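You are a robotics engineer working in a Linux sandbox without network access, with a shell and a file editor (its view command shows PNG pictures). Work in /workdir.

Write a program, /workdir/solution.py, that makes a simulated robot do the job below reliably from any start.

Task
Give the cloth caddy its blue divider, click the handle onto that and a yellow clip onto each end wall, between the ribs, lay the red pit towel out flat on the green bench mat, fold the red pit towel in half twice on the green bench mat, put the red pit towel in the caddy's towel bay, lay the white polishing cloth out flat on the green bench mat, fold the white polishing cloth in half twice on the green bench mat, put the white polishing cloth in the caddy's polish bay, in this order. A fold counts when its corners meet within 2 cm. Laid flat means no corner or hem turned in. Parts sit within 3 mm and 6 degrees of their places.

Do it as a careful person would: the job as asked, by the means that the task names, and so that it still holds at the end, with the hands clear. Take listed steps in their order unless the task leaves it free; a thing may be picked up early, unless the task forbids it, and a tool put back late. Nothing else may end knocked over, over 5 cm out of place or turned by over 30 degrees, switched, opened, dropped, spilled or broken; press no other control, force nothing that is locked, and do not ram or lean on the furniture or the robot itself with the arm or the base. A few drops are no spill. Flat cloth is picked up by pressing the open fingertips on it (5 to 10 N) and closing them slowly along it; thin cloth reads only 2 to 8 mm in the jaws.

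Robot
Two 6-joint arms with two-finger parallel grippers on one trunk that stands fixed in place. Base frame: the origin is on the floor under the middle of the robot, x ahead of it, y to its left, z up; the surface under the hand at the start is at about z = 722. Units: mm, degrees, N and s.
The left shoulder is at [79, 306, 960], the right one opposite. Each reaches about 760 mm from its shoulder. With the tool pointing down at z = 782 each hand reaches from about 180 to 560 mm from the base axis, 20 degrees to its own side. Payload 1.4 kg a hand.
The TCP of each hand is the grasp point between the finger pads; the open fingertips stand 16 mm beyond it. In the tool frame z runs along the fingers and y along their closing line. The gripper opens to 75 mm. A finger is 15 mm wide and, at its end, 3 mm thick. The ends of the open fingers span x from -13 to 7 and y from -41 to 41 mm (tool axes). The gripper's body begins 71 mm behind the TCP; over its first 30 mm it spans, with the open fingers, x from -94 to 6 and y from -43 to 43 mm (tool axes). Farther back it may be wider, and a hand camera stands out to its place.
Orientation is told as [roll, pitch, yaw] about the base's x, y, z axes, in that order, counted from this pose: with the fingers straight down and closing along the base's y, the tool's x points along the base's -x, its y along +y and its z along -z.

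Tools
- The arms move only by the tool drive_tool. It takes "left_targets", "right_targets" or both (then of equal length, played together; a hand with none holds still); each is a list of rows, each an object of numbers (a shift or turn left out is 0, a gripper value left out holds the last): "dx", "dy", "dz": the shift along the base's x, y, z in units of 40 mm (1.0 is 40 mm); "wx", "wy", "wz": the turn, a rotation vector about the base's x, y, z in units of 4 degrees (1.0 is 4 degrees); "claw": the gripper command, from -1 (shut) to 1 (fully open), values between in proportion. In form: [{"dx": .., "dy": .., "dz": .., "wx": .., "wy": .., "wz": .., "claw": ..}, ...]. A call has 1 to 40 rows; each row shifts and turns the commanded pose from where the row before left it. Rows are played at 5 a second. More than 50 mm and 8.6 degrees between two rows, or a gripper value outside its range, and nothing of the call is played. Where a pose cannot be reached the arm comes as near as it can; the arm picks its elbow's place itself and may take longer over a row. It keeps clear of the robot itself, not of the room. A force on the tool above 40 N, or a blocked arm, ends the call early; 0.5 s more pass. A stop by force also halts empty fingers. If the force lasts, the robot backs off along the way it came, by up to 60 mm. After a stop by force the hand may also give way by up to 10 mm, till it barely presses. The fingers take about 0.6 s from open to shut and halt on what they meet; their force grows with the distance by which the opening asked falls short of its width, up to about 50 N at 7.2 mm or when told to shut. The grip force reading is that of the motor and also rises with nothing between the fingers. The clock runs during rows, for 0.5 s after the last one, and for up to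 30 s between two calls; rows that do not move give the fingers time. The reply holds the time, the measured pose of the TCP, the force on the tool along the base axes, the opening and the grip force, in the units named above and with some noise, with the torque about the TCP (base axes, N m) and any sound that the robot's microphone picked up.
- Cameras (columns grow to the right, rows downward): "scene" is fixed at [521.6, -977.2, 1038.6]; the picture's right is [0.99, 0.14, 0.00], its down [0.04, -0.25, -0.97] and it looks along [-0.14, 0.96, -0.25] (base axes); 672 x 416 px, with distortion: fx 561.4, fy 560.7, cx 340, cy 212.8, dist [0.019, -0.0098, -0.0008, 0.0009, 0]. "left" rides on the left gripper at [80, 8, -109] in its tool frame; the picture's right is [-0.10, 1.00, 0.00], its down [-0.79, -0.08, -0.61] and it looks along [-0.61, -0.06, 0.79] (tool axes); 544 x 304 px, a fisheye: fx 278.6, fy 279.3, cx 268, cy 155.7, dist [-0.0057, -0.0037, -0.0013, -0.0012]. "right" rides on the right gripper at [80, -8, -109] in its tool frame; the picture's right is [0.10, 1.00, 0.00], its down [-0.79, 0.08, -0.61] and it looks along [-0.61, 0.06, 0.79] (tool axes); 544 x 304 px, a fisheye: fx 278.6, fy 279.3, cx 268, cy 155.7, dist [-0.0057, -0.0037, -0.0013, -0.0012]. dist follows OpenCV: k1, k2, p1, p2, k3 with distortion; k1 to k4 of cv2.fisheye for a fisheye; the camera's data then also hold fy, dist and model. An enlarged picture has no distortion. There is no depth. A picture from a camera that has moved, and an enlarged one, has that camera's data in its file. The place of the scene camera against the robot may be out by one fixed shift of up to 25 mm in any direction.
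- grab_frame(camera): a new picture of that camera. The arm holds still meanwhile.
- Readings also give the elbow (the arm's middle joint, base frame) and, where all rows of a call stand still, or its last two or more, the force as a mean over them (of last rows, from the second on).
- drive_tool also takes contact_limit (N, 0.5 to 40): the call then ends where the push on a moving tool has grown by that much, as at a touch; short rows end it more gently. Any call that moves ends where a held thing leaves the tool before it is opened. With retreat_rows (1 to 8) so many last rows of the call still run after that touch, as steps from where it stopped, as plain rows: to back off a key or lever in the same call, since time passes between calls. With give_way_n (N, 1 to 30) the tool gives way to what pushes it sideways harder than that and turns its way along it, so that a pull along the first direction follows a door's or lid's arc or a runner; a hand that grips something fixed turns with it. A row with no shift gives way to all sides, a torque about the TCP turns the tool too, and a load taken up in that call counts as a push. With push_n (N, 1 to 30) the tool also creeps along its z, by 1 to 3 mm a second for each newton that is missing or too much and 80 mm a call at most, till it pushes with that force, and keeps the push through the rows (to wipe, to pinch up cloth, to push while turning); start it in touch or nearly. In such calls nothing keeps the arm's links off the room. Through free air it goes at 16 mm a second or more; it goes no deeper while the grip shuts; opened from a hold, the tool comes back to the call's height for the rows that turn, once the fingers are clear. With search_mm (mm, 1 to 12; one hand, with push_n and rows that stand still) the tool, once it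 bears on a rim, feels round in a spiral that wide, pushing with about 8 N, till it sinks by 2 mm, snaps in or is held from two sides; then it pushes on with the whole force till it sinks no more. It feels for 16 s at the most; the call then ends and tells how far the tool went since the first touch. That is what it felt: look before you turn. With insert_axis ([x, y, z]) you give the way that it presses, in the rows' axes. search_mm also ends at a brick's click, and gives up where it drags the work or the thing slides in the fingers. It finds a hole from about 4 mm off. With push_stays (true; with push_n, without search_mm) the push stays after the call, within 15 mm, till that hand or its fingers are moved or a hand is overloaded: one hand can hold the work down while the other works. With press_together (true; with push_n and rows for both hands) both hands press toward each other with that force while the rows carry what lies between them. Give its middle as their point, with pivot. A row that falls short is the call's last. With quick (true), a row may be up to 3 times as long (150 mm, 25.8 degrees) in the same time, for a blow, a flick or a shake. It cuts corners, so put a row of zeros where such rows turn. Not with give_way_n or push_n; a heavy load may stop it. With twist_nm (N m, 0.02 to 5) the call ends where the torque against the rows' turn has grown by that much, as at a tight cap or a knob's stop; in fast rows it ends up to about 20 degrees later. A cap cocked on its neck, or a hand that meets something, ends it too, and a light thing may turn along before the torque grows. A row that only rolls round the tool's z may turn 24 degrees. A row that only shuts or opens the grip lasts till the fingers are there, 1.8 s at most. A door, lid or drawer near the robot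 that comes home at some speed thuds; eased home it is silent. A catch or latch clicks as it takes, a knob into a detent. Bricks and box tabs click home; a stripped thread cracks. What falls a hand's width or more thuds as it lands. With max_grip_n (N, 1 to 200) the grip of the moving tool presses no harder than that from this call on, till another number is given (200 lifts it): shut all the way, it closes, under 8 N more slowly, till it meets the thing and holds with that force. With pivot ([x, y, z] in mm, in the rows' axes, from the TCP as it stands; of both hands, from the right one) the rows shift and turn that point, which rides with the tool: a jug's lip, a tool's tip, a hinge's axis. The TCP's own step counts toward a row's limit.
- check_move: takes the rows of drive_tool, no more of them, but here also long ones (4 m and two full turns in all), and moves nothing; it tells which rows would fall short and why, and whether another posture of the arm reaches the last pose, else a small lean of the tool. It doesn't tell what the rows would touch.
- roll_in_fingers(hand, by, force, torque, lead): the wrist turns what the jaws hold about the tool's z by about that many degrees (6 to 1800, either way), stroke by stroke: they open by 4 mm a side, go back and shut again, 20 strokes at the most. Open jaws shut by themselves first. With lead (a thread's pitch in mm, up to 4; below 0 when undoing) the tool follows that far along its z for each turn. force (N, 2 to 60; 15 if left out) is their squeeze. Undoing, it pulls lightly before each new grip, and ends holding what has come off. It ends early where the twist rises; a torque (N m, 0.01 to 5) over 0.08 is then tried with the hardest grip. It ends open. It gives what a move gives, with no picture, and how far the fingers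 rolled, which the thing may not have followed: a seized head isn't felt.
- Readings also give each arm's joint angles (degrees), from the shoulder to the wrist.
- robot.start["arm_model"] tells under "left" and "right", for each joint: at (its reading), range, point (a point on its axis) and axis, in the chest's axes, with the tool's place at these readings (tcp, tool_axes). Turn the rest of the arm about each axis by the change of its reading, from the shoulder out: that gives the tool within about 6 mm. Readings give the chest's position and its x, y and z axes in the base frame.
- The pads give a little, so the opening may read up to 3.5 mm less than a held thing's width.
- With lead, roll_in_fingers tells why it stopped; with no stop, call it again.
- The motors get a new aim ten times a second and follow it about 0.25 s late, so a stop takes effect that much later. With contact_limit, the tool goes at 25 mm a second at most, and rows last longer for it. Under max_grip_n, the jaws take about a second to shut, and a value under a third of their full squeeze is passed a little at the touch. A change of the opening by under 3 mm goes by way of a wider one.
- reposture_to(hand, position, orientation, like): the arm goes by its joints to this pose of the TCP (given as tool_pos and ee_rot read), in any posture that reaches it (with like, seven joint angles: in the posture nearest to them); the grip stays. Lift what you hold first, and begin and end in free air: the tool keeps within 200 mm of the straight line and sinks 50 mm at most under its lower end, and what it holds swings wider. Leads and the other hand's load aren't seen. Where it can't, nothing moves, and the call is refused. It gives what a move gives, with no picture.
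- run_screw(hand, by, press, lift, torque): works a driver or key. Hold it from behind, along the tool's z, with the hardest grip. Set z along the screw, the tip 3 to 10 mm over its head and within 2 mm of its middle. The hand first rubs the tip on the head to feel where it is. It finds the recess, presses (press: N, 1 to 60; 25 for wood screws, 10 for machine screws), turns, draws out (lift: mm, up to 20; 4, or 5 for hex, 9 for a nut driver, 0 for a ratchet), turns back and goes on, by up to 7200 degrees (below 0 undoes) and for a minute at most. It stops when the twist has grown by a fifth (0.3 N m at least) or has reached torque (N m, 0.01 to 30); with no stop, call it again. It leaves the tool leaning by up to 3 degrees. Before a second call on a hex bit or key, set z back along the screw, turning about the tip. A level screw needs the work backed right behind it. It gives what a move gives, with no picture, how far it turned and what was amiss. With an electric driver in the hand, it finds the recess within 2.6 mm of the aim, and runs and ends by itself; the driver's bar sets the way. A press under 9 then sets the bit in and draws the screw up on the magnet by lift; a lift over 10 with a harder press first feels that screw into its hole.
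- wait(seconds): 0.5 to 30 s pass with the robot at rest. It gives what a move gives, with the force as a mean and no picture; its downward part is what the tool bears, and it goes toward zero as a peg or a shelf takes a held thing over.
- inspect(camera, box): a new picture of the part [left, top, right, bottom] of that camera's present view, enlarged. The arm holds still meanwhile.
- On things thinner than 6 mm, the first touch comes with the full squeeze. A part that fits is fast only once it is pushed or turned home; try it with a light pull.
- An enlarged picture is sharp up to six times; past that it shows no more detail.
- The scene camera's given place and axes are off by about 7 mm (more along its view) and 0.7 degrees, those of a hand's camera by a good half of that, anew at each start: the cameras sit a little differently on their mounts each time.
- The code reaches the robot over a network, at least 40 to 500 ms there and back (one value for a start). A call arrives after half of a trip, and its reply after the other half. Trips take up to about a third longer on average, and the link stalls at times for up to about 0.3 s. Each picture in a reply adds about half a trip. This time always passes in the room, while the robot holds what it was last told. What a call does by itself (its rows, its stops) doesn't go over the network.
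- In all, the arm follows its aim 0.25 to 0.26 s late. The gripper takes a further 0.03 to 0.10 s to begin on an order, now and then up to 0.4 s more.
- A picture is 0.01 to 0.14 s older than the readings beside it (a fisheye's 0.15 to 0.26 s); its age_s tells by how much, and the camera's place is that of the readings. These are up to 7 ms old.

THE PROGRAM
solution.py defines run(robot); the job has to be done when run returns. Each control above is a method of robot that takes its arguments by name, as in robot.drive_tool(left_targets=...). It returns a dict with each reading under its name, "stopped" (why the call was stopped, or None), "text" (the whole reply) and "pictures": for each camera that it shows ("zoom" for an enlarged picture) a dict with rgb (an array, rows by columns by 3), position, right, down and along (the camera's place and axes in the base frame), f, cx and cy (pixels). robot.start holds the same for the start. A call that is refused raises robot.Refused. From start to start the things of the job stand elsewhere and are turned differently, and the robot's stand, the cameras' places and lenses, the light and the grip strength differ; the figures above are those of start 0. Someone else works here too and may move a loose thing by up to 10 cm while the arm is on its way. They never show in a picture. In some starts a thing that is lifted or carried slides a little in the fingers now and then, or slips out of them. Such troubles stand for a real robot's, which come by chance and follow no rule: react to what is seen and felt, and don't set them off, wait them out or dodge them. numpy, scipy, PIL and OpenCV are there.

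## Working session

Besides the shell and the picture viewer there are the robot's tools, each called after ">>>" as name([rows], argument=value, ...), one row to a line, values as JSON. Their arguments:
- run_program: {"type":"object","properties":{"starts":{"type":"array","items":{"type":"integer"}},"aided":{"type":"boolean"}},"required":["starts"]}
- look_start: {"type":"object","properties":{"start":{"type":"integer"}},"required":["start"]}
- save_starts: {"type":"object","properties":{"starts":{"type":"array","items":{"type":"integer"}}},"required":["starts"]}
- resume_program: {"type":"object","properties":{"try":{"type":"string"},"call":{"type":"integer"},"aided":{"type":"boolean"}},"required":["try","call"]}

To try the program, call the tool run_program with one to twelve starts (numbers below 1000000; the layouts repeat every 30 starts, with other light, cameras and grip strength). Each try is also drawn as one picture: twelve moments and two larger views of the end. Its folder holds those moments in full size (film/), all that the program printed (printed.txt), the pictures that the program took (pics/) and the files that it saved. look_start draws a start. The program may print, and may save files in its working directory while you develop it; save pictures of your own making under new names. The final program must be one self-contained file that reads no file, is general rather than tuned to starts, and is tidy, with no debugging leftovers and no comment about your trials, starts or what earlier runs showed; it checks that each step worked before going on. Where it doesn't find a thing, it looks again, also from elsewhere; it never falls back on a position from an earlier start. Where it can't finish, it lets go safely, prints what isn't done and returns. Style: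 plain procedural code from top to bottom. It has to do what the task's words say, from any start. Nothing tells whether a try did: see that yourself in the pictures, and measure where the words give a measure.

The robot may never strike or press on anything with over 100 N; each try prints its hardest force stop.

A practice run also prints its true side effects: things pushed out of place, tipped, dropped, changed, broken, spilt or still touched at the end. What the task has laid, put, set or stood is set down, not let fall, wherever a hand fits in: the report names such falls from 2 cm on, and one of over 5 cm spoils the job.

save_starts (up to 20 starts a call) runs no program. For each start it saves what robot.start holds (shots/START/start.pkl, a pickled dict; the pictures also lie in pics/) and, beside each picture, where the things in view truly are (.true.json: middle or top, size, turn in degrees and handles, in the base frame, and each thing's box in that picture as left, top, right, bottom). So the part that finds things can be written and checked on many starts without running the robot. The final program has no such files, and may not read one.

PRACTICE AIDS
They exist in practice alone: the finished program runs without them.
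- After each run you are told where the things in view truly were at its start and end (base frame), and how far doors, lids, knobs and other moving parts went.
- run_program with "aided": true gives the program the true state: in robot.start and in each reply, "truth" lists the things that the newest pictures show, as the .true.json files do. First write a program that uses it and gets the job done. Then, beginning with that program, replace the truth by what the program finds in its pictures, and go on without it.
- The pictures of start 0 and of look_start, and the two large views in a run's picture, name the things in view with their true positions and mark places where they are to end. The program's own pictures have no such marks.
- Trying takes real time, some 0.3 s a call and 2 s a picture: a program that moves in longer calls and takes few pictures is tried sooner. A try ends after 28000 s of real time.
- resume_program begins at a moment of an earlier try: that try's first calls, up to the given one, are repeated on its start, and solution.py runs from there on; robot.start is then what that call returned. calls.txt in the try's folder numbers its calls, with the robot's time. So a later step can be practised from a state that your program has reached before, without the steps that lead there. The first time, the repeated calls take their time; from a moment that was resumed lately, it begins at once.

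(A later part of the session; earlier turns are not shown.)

View /workdir/v/a.png

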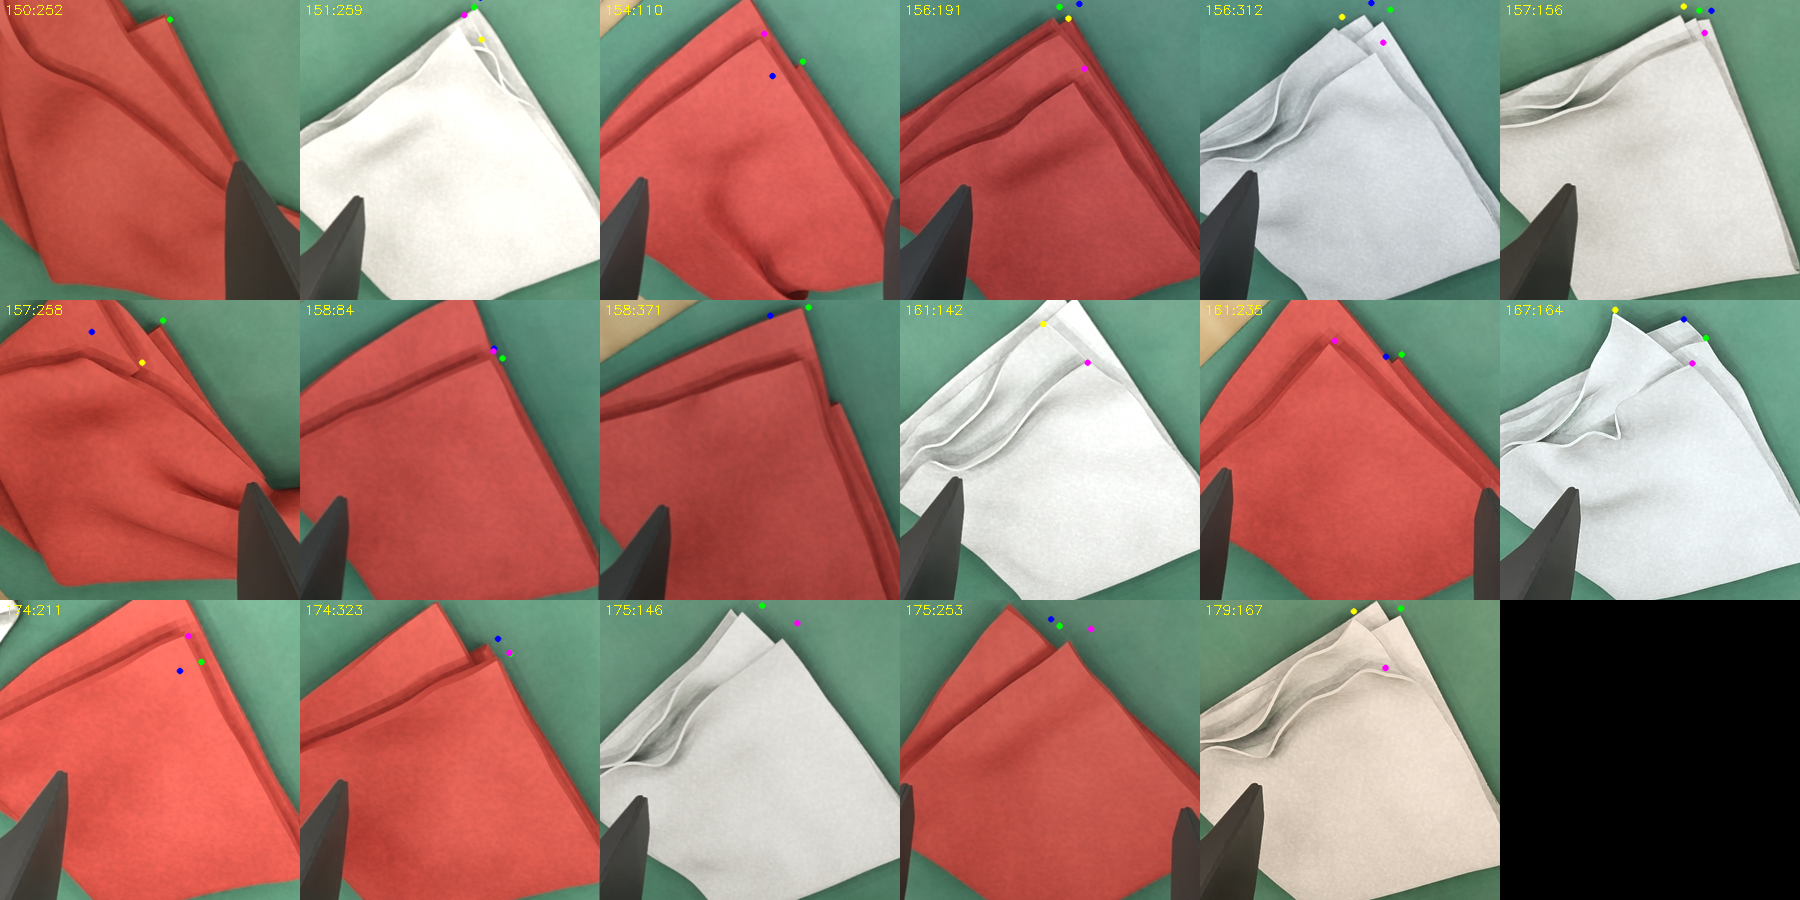

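```bash
cd /workdir; ls src; wc src/*; cat build.sh; cat src/a_*.py
```

```text
a_motion.py
b_vision.py
c_parts.py
d_cloth.py
dbg.py
e10.py
e11.py
e12.py
e13.py
e2.py
e3.py
e4.py
e5.py
e6.py
e7.py
e8.py
e9.py
p0_base.py
y_begin.py
   471   2667  20308 src/a_motion.py
   410   2542  19915 src/b_vision.py
   461   2914  23102 src/c_parts.py
   901   6416  49294 src/d_cloth.py
   114    438   7564 src/dbg.py
    52    169   3235 src/e10.py
    62    177   4018 src/e11.py
    65    173   4253 src/e12.py
    63    178   4380 src/e13.py
    92    198   4781 src/e2.py
    30     68   1936 src/e3.py
     6     14    402 src/e4.py
    27     61   1813 src/e5.py
    25     62   1560 src/e6.py
    55    133   3803 src/e7.py
    63    165   4175 src/e8.py
    18     43   1547 src/e9.py
    98    367   5420 src/p0_base.py
    12     61    680 src/y_begin.py
  3025  16846 162186 total
#!/bin/bash
# ./build.sh e3  -> experiment ; ./build.sh -> final
cd /workdir/src
if [ -n "$1" ]; then cat [a-d]_*.py y_*.py dbg.py $1.py > ../solution.py; else cat [a-d]_*.py y_*.py z_*.py > ../solution.py; fi
"""Assembles the cloth caddy, then lays out, folds and stows the towel and the polishing cloth.

Lengths are in mm, angles in degrees. A pose is a pair (position, rotation matrix) in the base frame.
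"""
import re

import cv2
import numpy as np
from scipy.linalg import block_diag
from scipy.spatial.transform import Rotation

# ---------------------------------------------------------------- geometry

UP = np.array([0.0, 0.0, 1.0])
FLAT = np.array([1.0, 1.0, 0.0])
S = {}  # what the program knows at present; filled by begin()


def turn(vector):
    return cv2.Rodrigues(np.radians(np.array(vector, float)))[0]


def yaw(angle):
    return turn([0, 0, angle])


def turn_vector(rotation):
    return Rotation.from_matrix(rotation).as_rotvec(degrees=True)


def length(vector):
    return np.linalg.norm(vector, axis=-1)


def unit(vector):
    vector = np.asarray(vector, float)
    return vector / (length(vector)[..., None] + 1e-12)


def bearing(vector):
    return np.degrees(np.arctan2(vector[1], vector[0]))


def wrap(angle, period=360):
    return (angle + period / 2) % period - period / 2


def place(pose, points):
    """From a pose's own frame to the frame that the pose is given in."""
    return pose[0] + np.asarray(points, float) @ pose[1].T


def local(pose, points):
    return (np.asarray(points, float) - pose[0]) @ pose[1]


def compose(a, b):
    return place(a, b[0]), a[1] @ b[1]


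def invert(pose):
    return -pose[0] @ pose[1], pose[1].T


def raised(pose, height):
    return pose[0] + height * UP, pose[1]


def shifted(pose, shift):
    return pose[0] + shift, pose[1]


def pivoted(pose, point, vector):
    """A pose turned about a point."""
    return point + turn(vector) @ (pose[0] - point), turn(vector) @ pose[1]


def at_height(point, z):
    return np.array([point[0], point[1], z], float)


# ---------------------------------------------------------------- the arms

SIDE = {'left': 1, 'right': -1}
DOWN = np.diag([-1.0, 1.0, -1.0])
TIP = np.array([4.0, 0.0, 16.0])  # the fingertips, in the tool frame
UPPER_ARM, FOREARM, WRIST, ELBOW_BEND = 264.0, 252.2, 74.0, np.radians(13.77)
FLANGE = np.array([44.06, 0.0, 166.3])
JOINT_LOW = np.array([-143, -83, 42, -83, 7, -113])
JOINT_HIGH = np.array([143, 113, 170, 83, 173, 113])
DEAD_BAND = np.array([0.5, 1.1, 0.95, 0.83, 0.84, 0.85])  # how far friction and play keep a joint behind its command
PLAY = np.array([0.2, 0.06, 0.05, 0.08, 0.12, 0.2])
RATTLE = np.array([0.2, 0.1, 0.1, 0.25, 0.3, 0.3])
STIFFNESS = np.array([80.0, 80.0, 80.0, 10.0, 10.0, 10.0])  # N m per radian
# The room that the robot keeps round an arm, as balls: link (upper arm, forearm, wrist, tool), place on it and radius.
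BALLS = np.array([[0, 0, 0, 10, 70], [0, 0, 0, -100, 52], [1, -35, 0, -200, 58], [1, -35, 0, -140, 42], [1, -35, 0, -80, 40],
                  [1, 0, 0, 0, 54], [1, 29, 0, 28, 43], [2, -67, 0, -4, 38], [2, -25, 0, 0, 38], [2, 20, 0, -10, 40],
                  [3, -44, 0, -110, 36], [3, -90, 50, -68, 15], [3, -90, -50, -68, 15], [3, -80, 0, -76, 22], [3, -12, 63, -66, 11],
                  [3, -12, -63, -66, 11], [3, 84, 0, -124, 17], [3, 40, 0, -112, 12], [3, -35, 45, -22, 14], [3, -35, -45, -22, 14],
                  [3, -4, 0, -4, 36]], float)
TABLE = 722.0
CLEAR = TABLE + 128  # a TCP this high passes over everything on the bench

# Calibration, estimated from the pictures. For each arm: joint offsets (6), the camera's shift and turn on its
# mount (6), the arm base's shift and turn (6) and sag (3). For the mat and the caddy: x, y and yaw.
SLOT = {'left': slice(0, 21), 'right': slice(21, 42), 'mat': slice(42, 45), 'caddy': slice(45, 48)}
ARM_GUESS = np.r_[0, -0.5, 0.2, np.zeros(13), -0.55, 0, 0.04, 0.07, 0.42]
ARM_SPREAD = np.r_[0.6, 0.8, 1, 2.4, 1.4, 2.7, 3, 3, 3.7, [0.35] * 3, 5, 3, 3, 0.3, 0.5, 0.4, 0.03, 0.1, 0.3]


def arm_base(hand):
    return np.array([60.0, 300.0 * SIDE[hand], 960.0])


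def forward(hand, joints):
    swing, shoulder, elbow, wrist, roll, spin = np.radians(joints)
    out = np.array([np.cos(swing), np.sin(swing), 0])
    side = np.array([-out[1], out[0], 0])
    pitch = shoulder + elbow + wrist
    links = np.array([UPPER_ARM, FOREARM, WRIST])
    slopes = np.array([shoulder, shoulder + elbow - ELBOW_BEND, pitch])
    centre = arm_base(hand) + out * (20 + links @ np.sin(slopes)) + UP * (links @ np.cos(slopes))
    ahead = out * np.sin(pitch) + UP * np.cos(pitch)
    x = out * np.cos(pitch) - UP * np.sin(pitch)
    y = side * np.sin(roll) - ahead * np.cos(roll)
    rotation = np.column_stack([x * np.cos(spin) + y * np.sin(spin), y * np.cos(spin) - x * np.sin(spin),
                                ahead * np.sin(roll) + side * np.cos(roll)])
    return centre + rotation @ FLANGE, rotation


def inverse(hand, pose):
    """Joint angles for a pose; the elbow comes out straight if the pose is too far away."""
    centre = pose[0] - pose[1] @ FLANGE - arm_base(hand)
    swing = np.arctan2(centre[1], centre[0])
    out = np.array([np.cos(swing), np.sin(swing), 0])
    side = np.array([-out[1], out[0], 0])
    z = pose[1][:, 2]
    pitch = np.arctan2(z @ out, z[2]) % (2 * np.pi)
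    radius, height = centre @ out - 20 - WRIST * np.sin(pitch), centre[2] - WRIST * np.cos(pitch)
    bend = np.arccos(max(-1, min(1, (radius ** 2 + height ** 2 - UPPER_ARM ** 2 - FOREARM ** 2) / (2 * UPPER_ARM * FOREARM))))
    shoulder = np.arctan2(radius, height) - np.arctan2(FOREARM * np.sin(bend), UPPER_ARM + FOREARM * np.cos(bend))
    roll = np.arccos(max(-1, min(1, z @ side)))
    x = out * np.cos(pitch) - UP * np.sin(pitch)
    y = side * np.sin(roll) - (out * np.sin(pitch) + UP * np.cos(pitch)) * np.cos(roll)
    spin = np.arctan2(y @ pose[1][:, 0], x @ pose[1][:, 0])
    return np.degrees([swing, shoulder, bend + ELBOW_BEND, pitch - shoulder - bend - ELBOW_BEND, roll, spin])


def joint_error(errors, joints):
    """By how much the true joint angles exceed the motors' readings."""
    _, shoulder, elbow, wrist, roll, _ = np.radians(joints)
    on_wrist = (0.74 + 0.6 * np.sin(roll)) * np.sin(shoulder + elbow + wrist)
    on_elbow = on_wrist + 4.5 * np.sin(shoulder + elbow - ELBOW_BEND)
    error = errors[:6].copy()
    error[1:4] += errors[18:21] * [on_elbow + 7.9 * np.sin(shoulder), on_elbow, on_wrist]
    return error


def base_error(hand, errors):
    rotation = turn(errors[15:18])
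    shift = errors[12:15] + [4.4 * errors[3], 2.2 * errors[4], 0]  # wrist offsets turn the hand more than they move its tips
    return arm_base(hand) + shift - rotation @ arm_base(hand), rotation


def errors_of(hand):
    return S['calibration'][SLOT[hand]]


def reading(hand):
    rotation = Rotation.from_euler('xyz', S['reply'][hand + '_ee_rot'], degrees=True).as_matrix()
    return np.array(S['reply'][hand + '_tool_pos'], float), rotation @ DOWN


def opening(hand):
    return S['reply'][hand + '_opening']


def true_joints(hand, read, errors):
    joints = inverse(hand, read)
    return joints + joint_error(errors, joints) - PLAY * np.tanh((inverse(hand, S['command'][hand]) - joints) / 0.3)


def true_pose(hand, read, errors):
    return compose(base_error(hand, errors), forward(hand, true_joints(hand, read, errors)))


def tool(hand):
    """Where the TCP truly is."""
    return true_pose(hand, reading(hand), errors_of(hand))


def joints_for(hand, pose):
    return inverse(hand, compose(invert(base_error(hand, errors_of(hand))), pose))


def pose_at(hand, joints):
    return compose(base_error(hand, errors_of(hand)), forward(hand, joints))


def goal(hand):
    """Where the TCP will be after the moves planned so far."""
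    return pose_at(hand, S['goal'][hand])


def reserve(hand, pose):
    """The least distance of a joint from the end of its useful range; below zero the pose is out of reach."""
    joints = joints_for(hand, pose)
    return min((joints - JOINT_LOW).min(), (JOINT_HIGH - joints).min())


def arm_balls(hand, joints):
    """The centres of the balls that fill an arm."""
    swing, shoulder, elbow, wrist = joints[:4]
    point, links = arm_base(hand) + 20 * yaw(swing)[:, 0], []
    for span, slope in ((UPPER_ARM, shoulder), (FOREARM, shoulder + elbow - np.degrees(ELBOW_BEND)), (WRIST, shoulder + elbow + wrist)):
        rotation = yaw(swing) @ turn([0, slope, 0])
        point = point + span * rotation[:, 2]
        links.append((point, rotation))
    links.append(forward(hand, joints))
    return np.vstack([place(link, BALLS[BALLS[:, 0] == index, 1:4]) for index, link in enumerate(links)])


def balls_at(hand, pose):
    joints = joints_for(hand, pose)
    return arm_balls(hand, joints - joint_error(errors_of(hand), joints))


def arms_apart(left, right):
    """The gaps between all balls of the left arm and all of the right."""
    return length(left[..., :, None, :] - right[..., None, :, :]) - BALLS[:, 4:] - BALLS[:, 4]


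def trunk_room(balls):
    """How far an arm stays from the robot's trunk and the beam that crosses it."""
    beam = length(np.maximum(np.abs(balls - [0, 0, 831.5]) - [162, 420, 29.5], 0)) - BALLS[:, 4] - 10 * (BALLS[:, 1] > 80)
    return min(beam[2:].min(), length(np.maximum(np.abs(balls[0, :2]) - [62, 90], 0)) - BALLS[0, 4])


def aim(point, heading, tilt):
    """The pose with the fingertips at a point, leaning so that they point along a heading, with the jaws level."""
    rotation = yaw(heading) @ turn([0, -tilt, 0]) @ DOWN
    return point - rotation @ TIP, rotation


def outward(hand, point):
    return bearing(point - arm_base(hand))


def leaning(hand, point, rotation):
    """The pose with the fingertips at a point that the arm reaches with the least lean and spin away from a rotation."""
    across, poses = yaw(outward(hand, point))[:, 1], []
    for lean in sorted(range(-60, 90, 3), key=abs):
        turned = turn(-lean * across) @ rotation
        spin = S['goal'][hand][5] + wrap(joints_for(hand, (point - turned @ TIP, turned))[5] - S['goal'][hand][5])
        turned = turned @ yaw(np.clip(spin, -104, 104) - spin)
        poses.append((point - turned @ TIP, turned))
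        if reserve(hand, poses[-1]) > 4:
            return poses[-1]
    return max(poses, key=lambda pose: reserve(hand, pose))


def reach(hand, point, tilt=0):
    return leaning(hand, point, aim(point, outward(hand, point), tilt)[1])


# ---------------------------------------------------------------- moving

def forget_command(hand):
    """After a stop the robot takes the place where the hand stands as its new command."""
    S['command'][hand] = reading(hand)
    S['goal'][hand] = true_joints(hand, reading(hand), errors_of(hand))
    S['lead'][hand], S['trim'][hand] = np.zeros(6), np.zeros(6)
    S['push'][hand] = np.zeros(3)


def levers(hand, joints, point=TIP):
    """How a point of the tool moves with each joint, in mm a degree."""
    at = place(forward(hand, joints), point)
    return np.array([place(forward(hand, joints + step), point) - at for step in np.eye(6) * 0.01]) / 0.01


def queue_row(hand):
    """Queues the command that takes the joints to their goal against friction and makes them give the push."""
    joints = S['goal'][hand]
    command = joints - joint_error(errors_of(hand), joints) + S['lead'][hand] + S['trim'][hand]
    if S['push'][hand].any():
        torques = np.degrees(levers(hand, joints)) @ S['push'][hand] / 1000
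        command += np.degrees(torques / STIFFNESS)
    S['queue'][hand].append((forward(hand, np.clip(command, JOINT_LOW - [4, 4, 20, 4, 4, 4], JOINT_HIGH + 4)), S['claw'][hand]))


def route(hand, pose, count):
    """Joint angles along the straight line to a pose, or straight through joint space if that line can't be held."""
    start, first, last = goal(hand), S['goal'][hand], joints_for(hand, pose)
    swing = turn_vector(pose[1] @ start[1].T)
    shares = np.arange(count + 1) / count
    path = np.array([joints_for(hand, (start[0] + share * (pose[0] - start[0]), turn(share * swing) @ start[1])) for share in shares])
    low, high = np.min([JOINT_LOW, first, last], 0) - 2, np.max([JOINT_HIGH, first, last], 0) + 2
    if (path < low).any() or (path > high).any() or np.abs(np.diff(path, axis=0)).max() > 30:
        path = first + shares[:, None] * (last - first)
    return path[1:]


def rows_needed(hand, pose, step):
    swing = max(length(turn_vector(pose[1] @ goal(hand)[1].T)), abs(joints_for(hand, pose)[5] - S['goal'][hand][5]) * 0.8)
    return int(max(length(pose[0] - goal(hand)[0]) / step, swing / 7)) + 1


def plan(hand, pose=None, claw=None, step=35, rows=None, push=None):
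    """Queues a move (step: mm a row). The opening and the force on what the tips touch change evenly along it."""
    pose = pose or goal(hand)
    count = rows or rows_needed(hand, pose, step)
    for index, joints in enumerate(route(hand, pose, count)):
        S['lead'][hand] = np.clip(S['lead'][hand] + (joints - S['goal'][hand]) * DEAD_BAND / 0.2, -DEAD_BAND, DEAD_BAND)
        S['goal'][hand] = joints
        if claw is not None:
            S['claw'][hand] += (claw - S['claw'][hand]) / (count - index)
        if push is not None:
            S['push'][hand] = S['push'][hand] + (push - S['push'][hand]) / (count - index)
        queue_row(hand)


def pause(hand, rows):
    for _ in range(rows):
        queue_row(hand)


def plan_together(poses, step=35, **options):
    """Queues moves of one or both hands that begin and end at the same time."""
    longest = max(len(queue) for queue in S['queue'].values())
    count = max(rows_needed(hand, pose, step) for hand, pose in poses.items())
    for hand, pose in poses.items():
        pause(hand, longest - len(S['queue'][hand]))
        plan(hand, pose, rows=count, **options)


def stagger():
    """Delays one hand's queued moves by as few rows as keep the arms apart."""
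    if not all(S['queue'].values()):
        return
    rows = {hand: [(S['command'][hand], S['queue'][hand][0][1])] + S['queue'][hand] for hand in SIDE}
    left, right = (np.array([arm_balls(hand, inverse(hand, pose)) for pose, _ in rows[hand]]) for hand in SIDE)
    room, ticks, best = arms_apart(left[:, None], right).min(axis=(2, 3)), np.arange(len(left) + len(right)), (-np.inf, 0)
    for delay in range(-len(left), len(right) + 1):
        gaps = room[np.clip(ticks - max(delay, 0), 0, len(left) - 1), np.clip(ticks + min(delay, 0), 0, len(right) - 1)]
        best = max(best, (min(gaps.min(), 35) - 0.3 * abs(delay), delay))
    for hand in SIDE:
        S['queue'][hand][:0] = rows[hand][:1] * max(0, best[1] * SIDE[hand])


def send(queues):
    """Turns commanded poses into rows and runs them. Gives how many of the poses were reached."""
    rows, origins = {hand: [] for hand in queues}, []
    for index in range(max(len(queue) for queue in queues.values())):
        steps = {}
        for hand, queue in queues.items():
            pose, claw = queue[min(index, len(queue) - 1)]
            steps[hand] = pose[0] - S['command'][hand][0], turn_vector(pose[1] @ S['command'][hand][1].T), claw
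            S['command'][hand] = pose
        parts = 1 + int(max(max(length(shift) / 49.5, length(swing) / 8.5) for shift, swing, _ in steps.values()))
        origins += [index] * parts
        for hand, (shift, swing, claw) in steps.items():
            values = np.r_[shift / 40 / parts, swing / 4 / parts, np.clip(claw / 37.5 - 1, -1, 1)]
            rows[hand] += [dict(zip(('dx', 'dy', 'dz', 'wx', 'wy', 'wz', 'claw'), values.tolist()))] * parts
    for first in range(0, len(origins), 40):
        reply = S['reply'] = S['robot'].drive_tool(max_grip_n=S['squeeze'], **{hand + '_targets': rows[hand][first:first + 40] for hand in queues})
        S['snaps'] += 'snap' in reply['text'] or 'click' in reply['text']
        if reply['stopped'] or 'out of reach' in reply['text']:
            for hand in SIDE if reply['stopped'] else queues:
                forget_command(hand)
            S['adrift'] = set() if reply['stopped'] else S['adrift'] | set(queues)
            row = re.search(r'row (\d+)', reply['stopped'] or '')
            return origins[min(first + (int(row[1]) - 1 if row else 0), len(origins) - 1)]
    return origins[-1] + 1


def play():
    """Runs the queued moves. Tells whether they ran to their end.

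    Cloth that settles in the jaws is often reported as lost, so that stop only counts while a part is held."""
    queues = {hand: queue for hand, queue in S['queue'].items() if queue}
    planned = {key: dict(S[key]) for key in ('goal', 'lead', 'trim', 'push')}
    S['queue'] = {hand: [] for hand in SIDE}
    for _ in range(5) if queues else ():
        S.update({key: dict(value) for key, value in planned.items()})
        done = send(queues)
        if done == max(len(queue) for queue in queues.values()):
            return True
        if S['held'] or 'left the tool' not in (S['reply']['stopped'] or ''):
            break
        queues = {hand: queue[min(done, len(queue) - 1):] for hand, queue in queues.items()}
    return not queues


def renew_commands():
    """After a move that fell short the robot's command is unknown: gives it anew for hands that stand in free air."""
    for hand in [hand for hand in S['adrift'] if reading(hand)[0][2] > CLEAR - 20]:
        position, rotation = S['command'][hand]
        try:
            S['reply'] = S['robot'].reposture_to(hand=hand, position=position.tolist(), like=list(S['reply'][hand + '_joint angles']),
                                                 orientation=Rotation.from_matrix(rotation @ DOWN).as_euler('xyz', degrees=True).tolist())
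            S['adrift'].discard(hand)
        except S['robot'].Refused:
            continue


def travel(hand, pose, claw=None, height=CLEAR):
    """Queues a move that rises clear, crosses over and comes down to a pose."""
    start = goal(hand)
    if length((pose[0] - start[0]) * FLAT) > 12 or length(turn_vector(pose[1] @ start[1].T)) > 10:
        if start[0][2] < height - 5:
            plan(hand, raised(start, height - start[0][2]))
            pause(hand, 1)
        S['trim'][hand] = np.zeros(6)
        plan(hand, raised(pose, max(0, height - pose[0][2])), claw, step=42)
    plan(hand, pose, claw, step=25)


def tips(hand):
    return place(tool(hand), TIP)


def relax(hand):
    """Queues a row that takes all force off the hand where it stands."""
    S['goal'][hand] = joints_for(hand, tool(hand))
    S['lead'][hand], S['trim'][hand], S['push'][hand] = np.zeros(6), np.zeros(6), np.zeros(3)
    queue_row(hand)


def dip(hand, depth, rows):
    """Queues a move down by the shoulder alone, which leaves the other joints as they stand."""
    change = -depth / levers(hand, S['goal'][hand])[1, 2]
    S['lead'][hand][1] = np.sign(change) * DEAD_BAND[1]
    for _ in range(rows):
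        S['goal'][hand] = S['goal'][hand] + [0, change / rows, 0, 0, 0, 0]
        queue_row(hand)


def hover(hand, pose, height):
    """Queues a move to where a dip by a height ends in a pose."""
    target = joints_for(hand, pose)
    target[1] += height / levers(hand, target)[1, 2]
    plan(hand, pose_at(hand, target), step=7)
    pause(hand, 1)


def line_up(hand, pose, point=TIP, tolerance=0.9):
    """Lets the wrist make up for the other joints' friction, until a dip would take a point of the tool to its place in a pose.

    Tells whether it stood nearly right from the first."""
    target = joints_for(hand, pose)
    lever = levers(hand, target, point)
    sway = length(lever - lever[1] * lever[:, 2:] / lever[1, 2])
    urge, misses = np.zeros(6), []
    while play() and len(misses) < 7:
        joints = joints_for(hand, tool(hand))
        steps = np.linalg.solve(lever[[1, 3, 4]].T, (target - joints) @ lever)[1:]
        misses.append((np.abs(steps) * sway[3:5]).max())
        note('line', steps * sway[3:5])
        if misses[-1] <= tolerance + 0.3 * (len(misses) == 1):
            return len(misses) == 1
        for joint, step in zip((3, 4), steps):
            if abs(step) * sway[joint] > tolerance:
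                way = np.sign(step)
                urge[joint] = urge[joint] * 1.3 + 0.14 * way if urge[joint] * way > 0 else 0.01 * way
                S['lead'][hand][joint] = way * DEAD_BAND[joint]
                S['trim'][hand][joint] = np.clip(joints[joint] + step + urge[joint] - S['goal'][hand][joint], -3.5, 3.5)
        pause(hand, 1)
    return False
```

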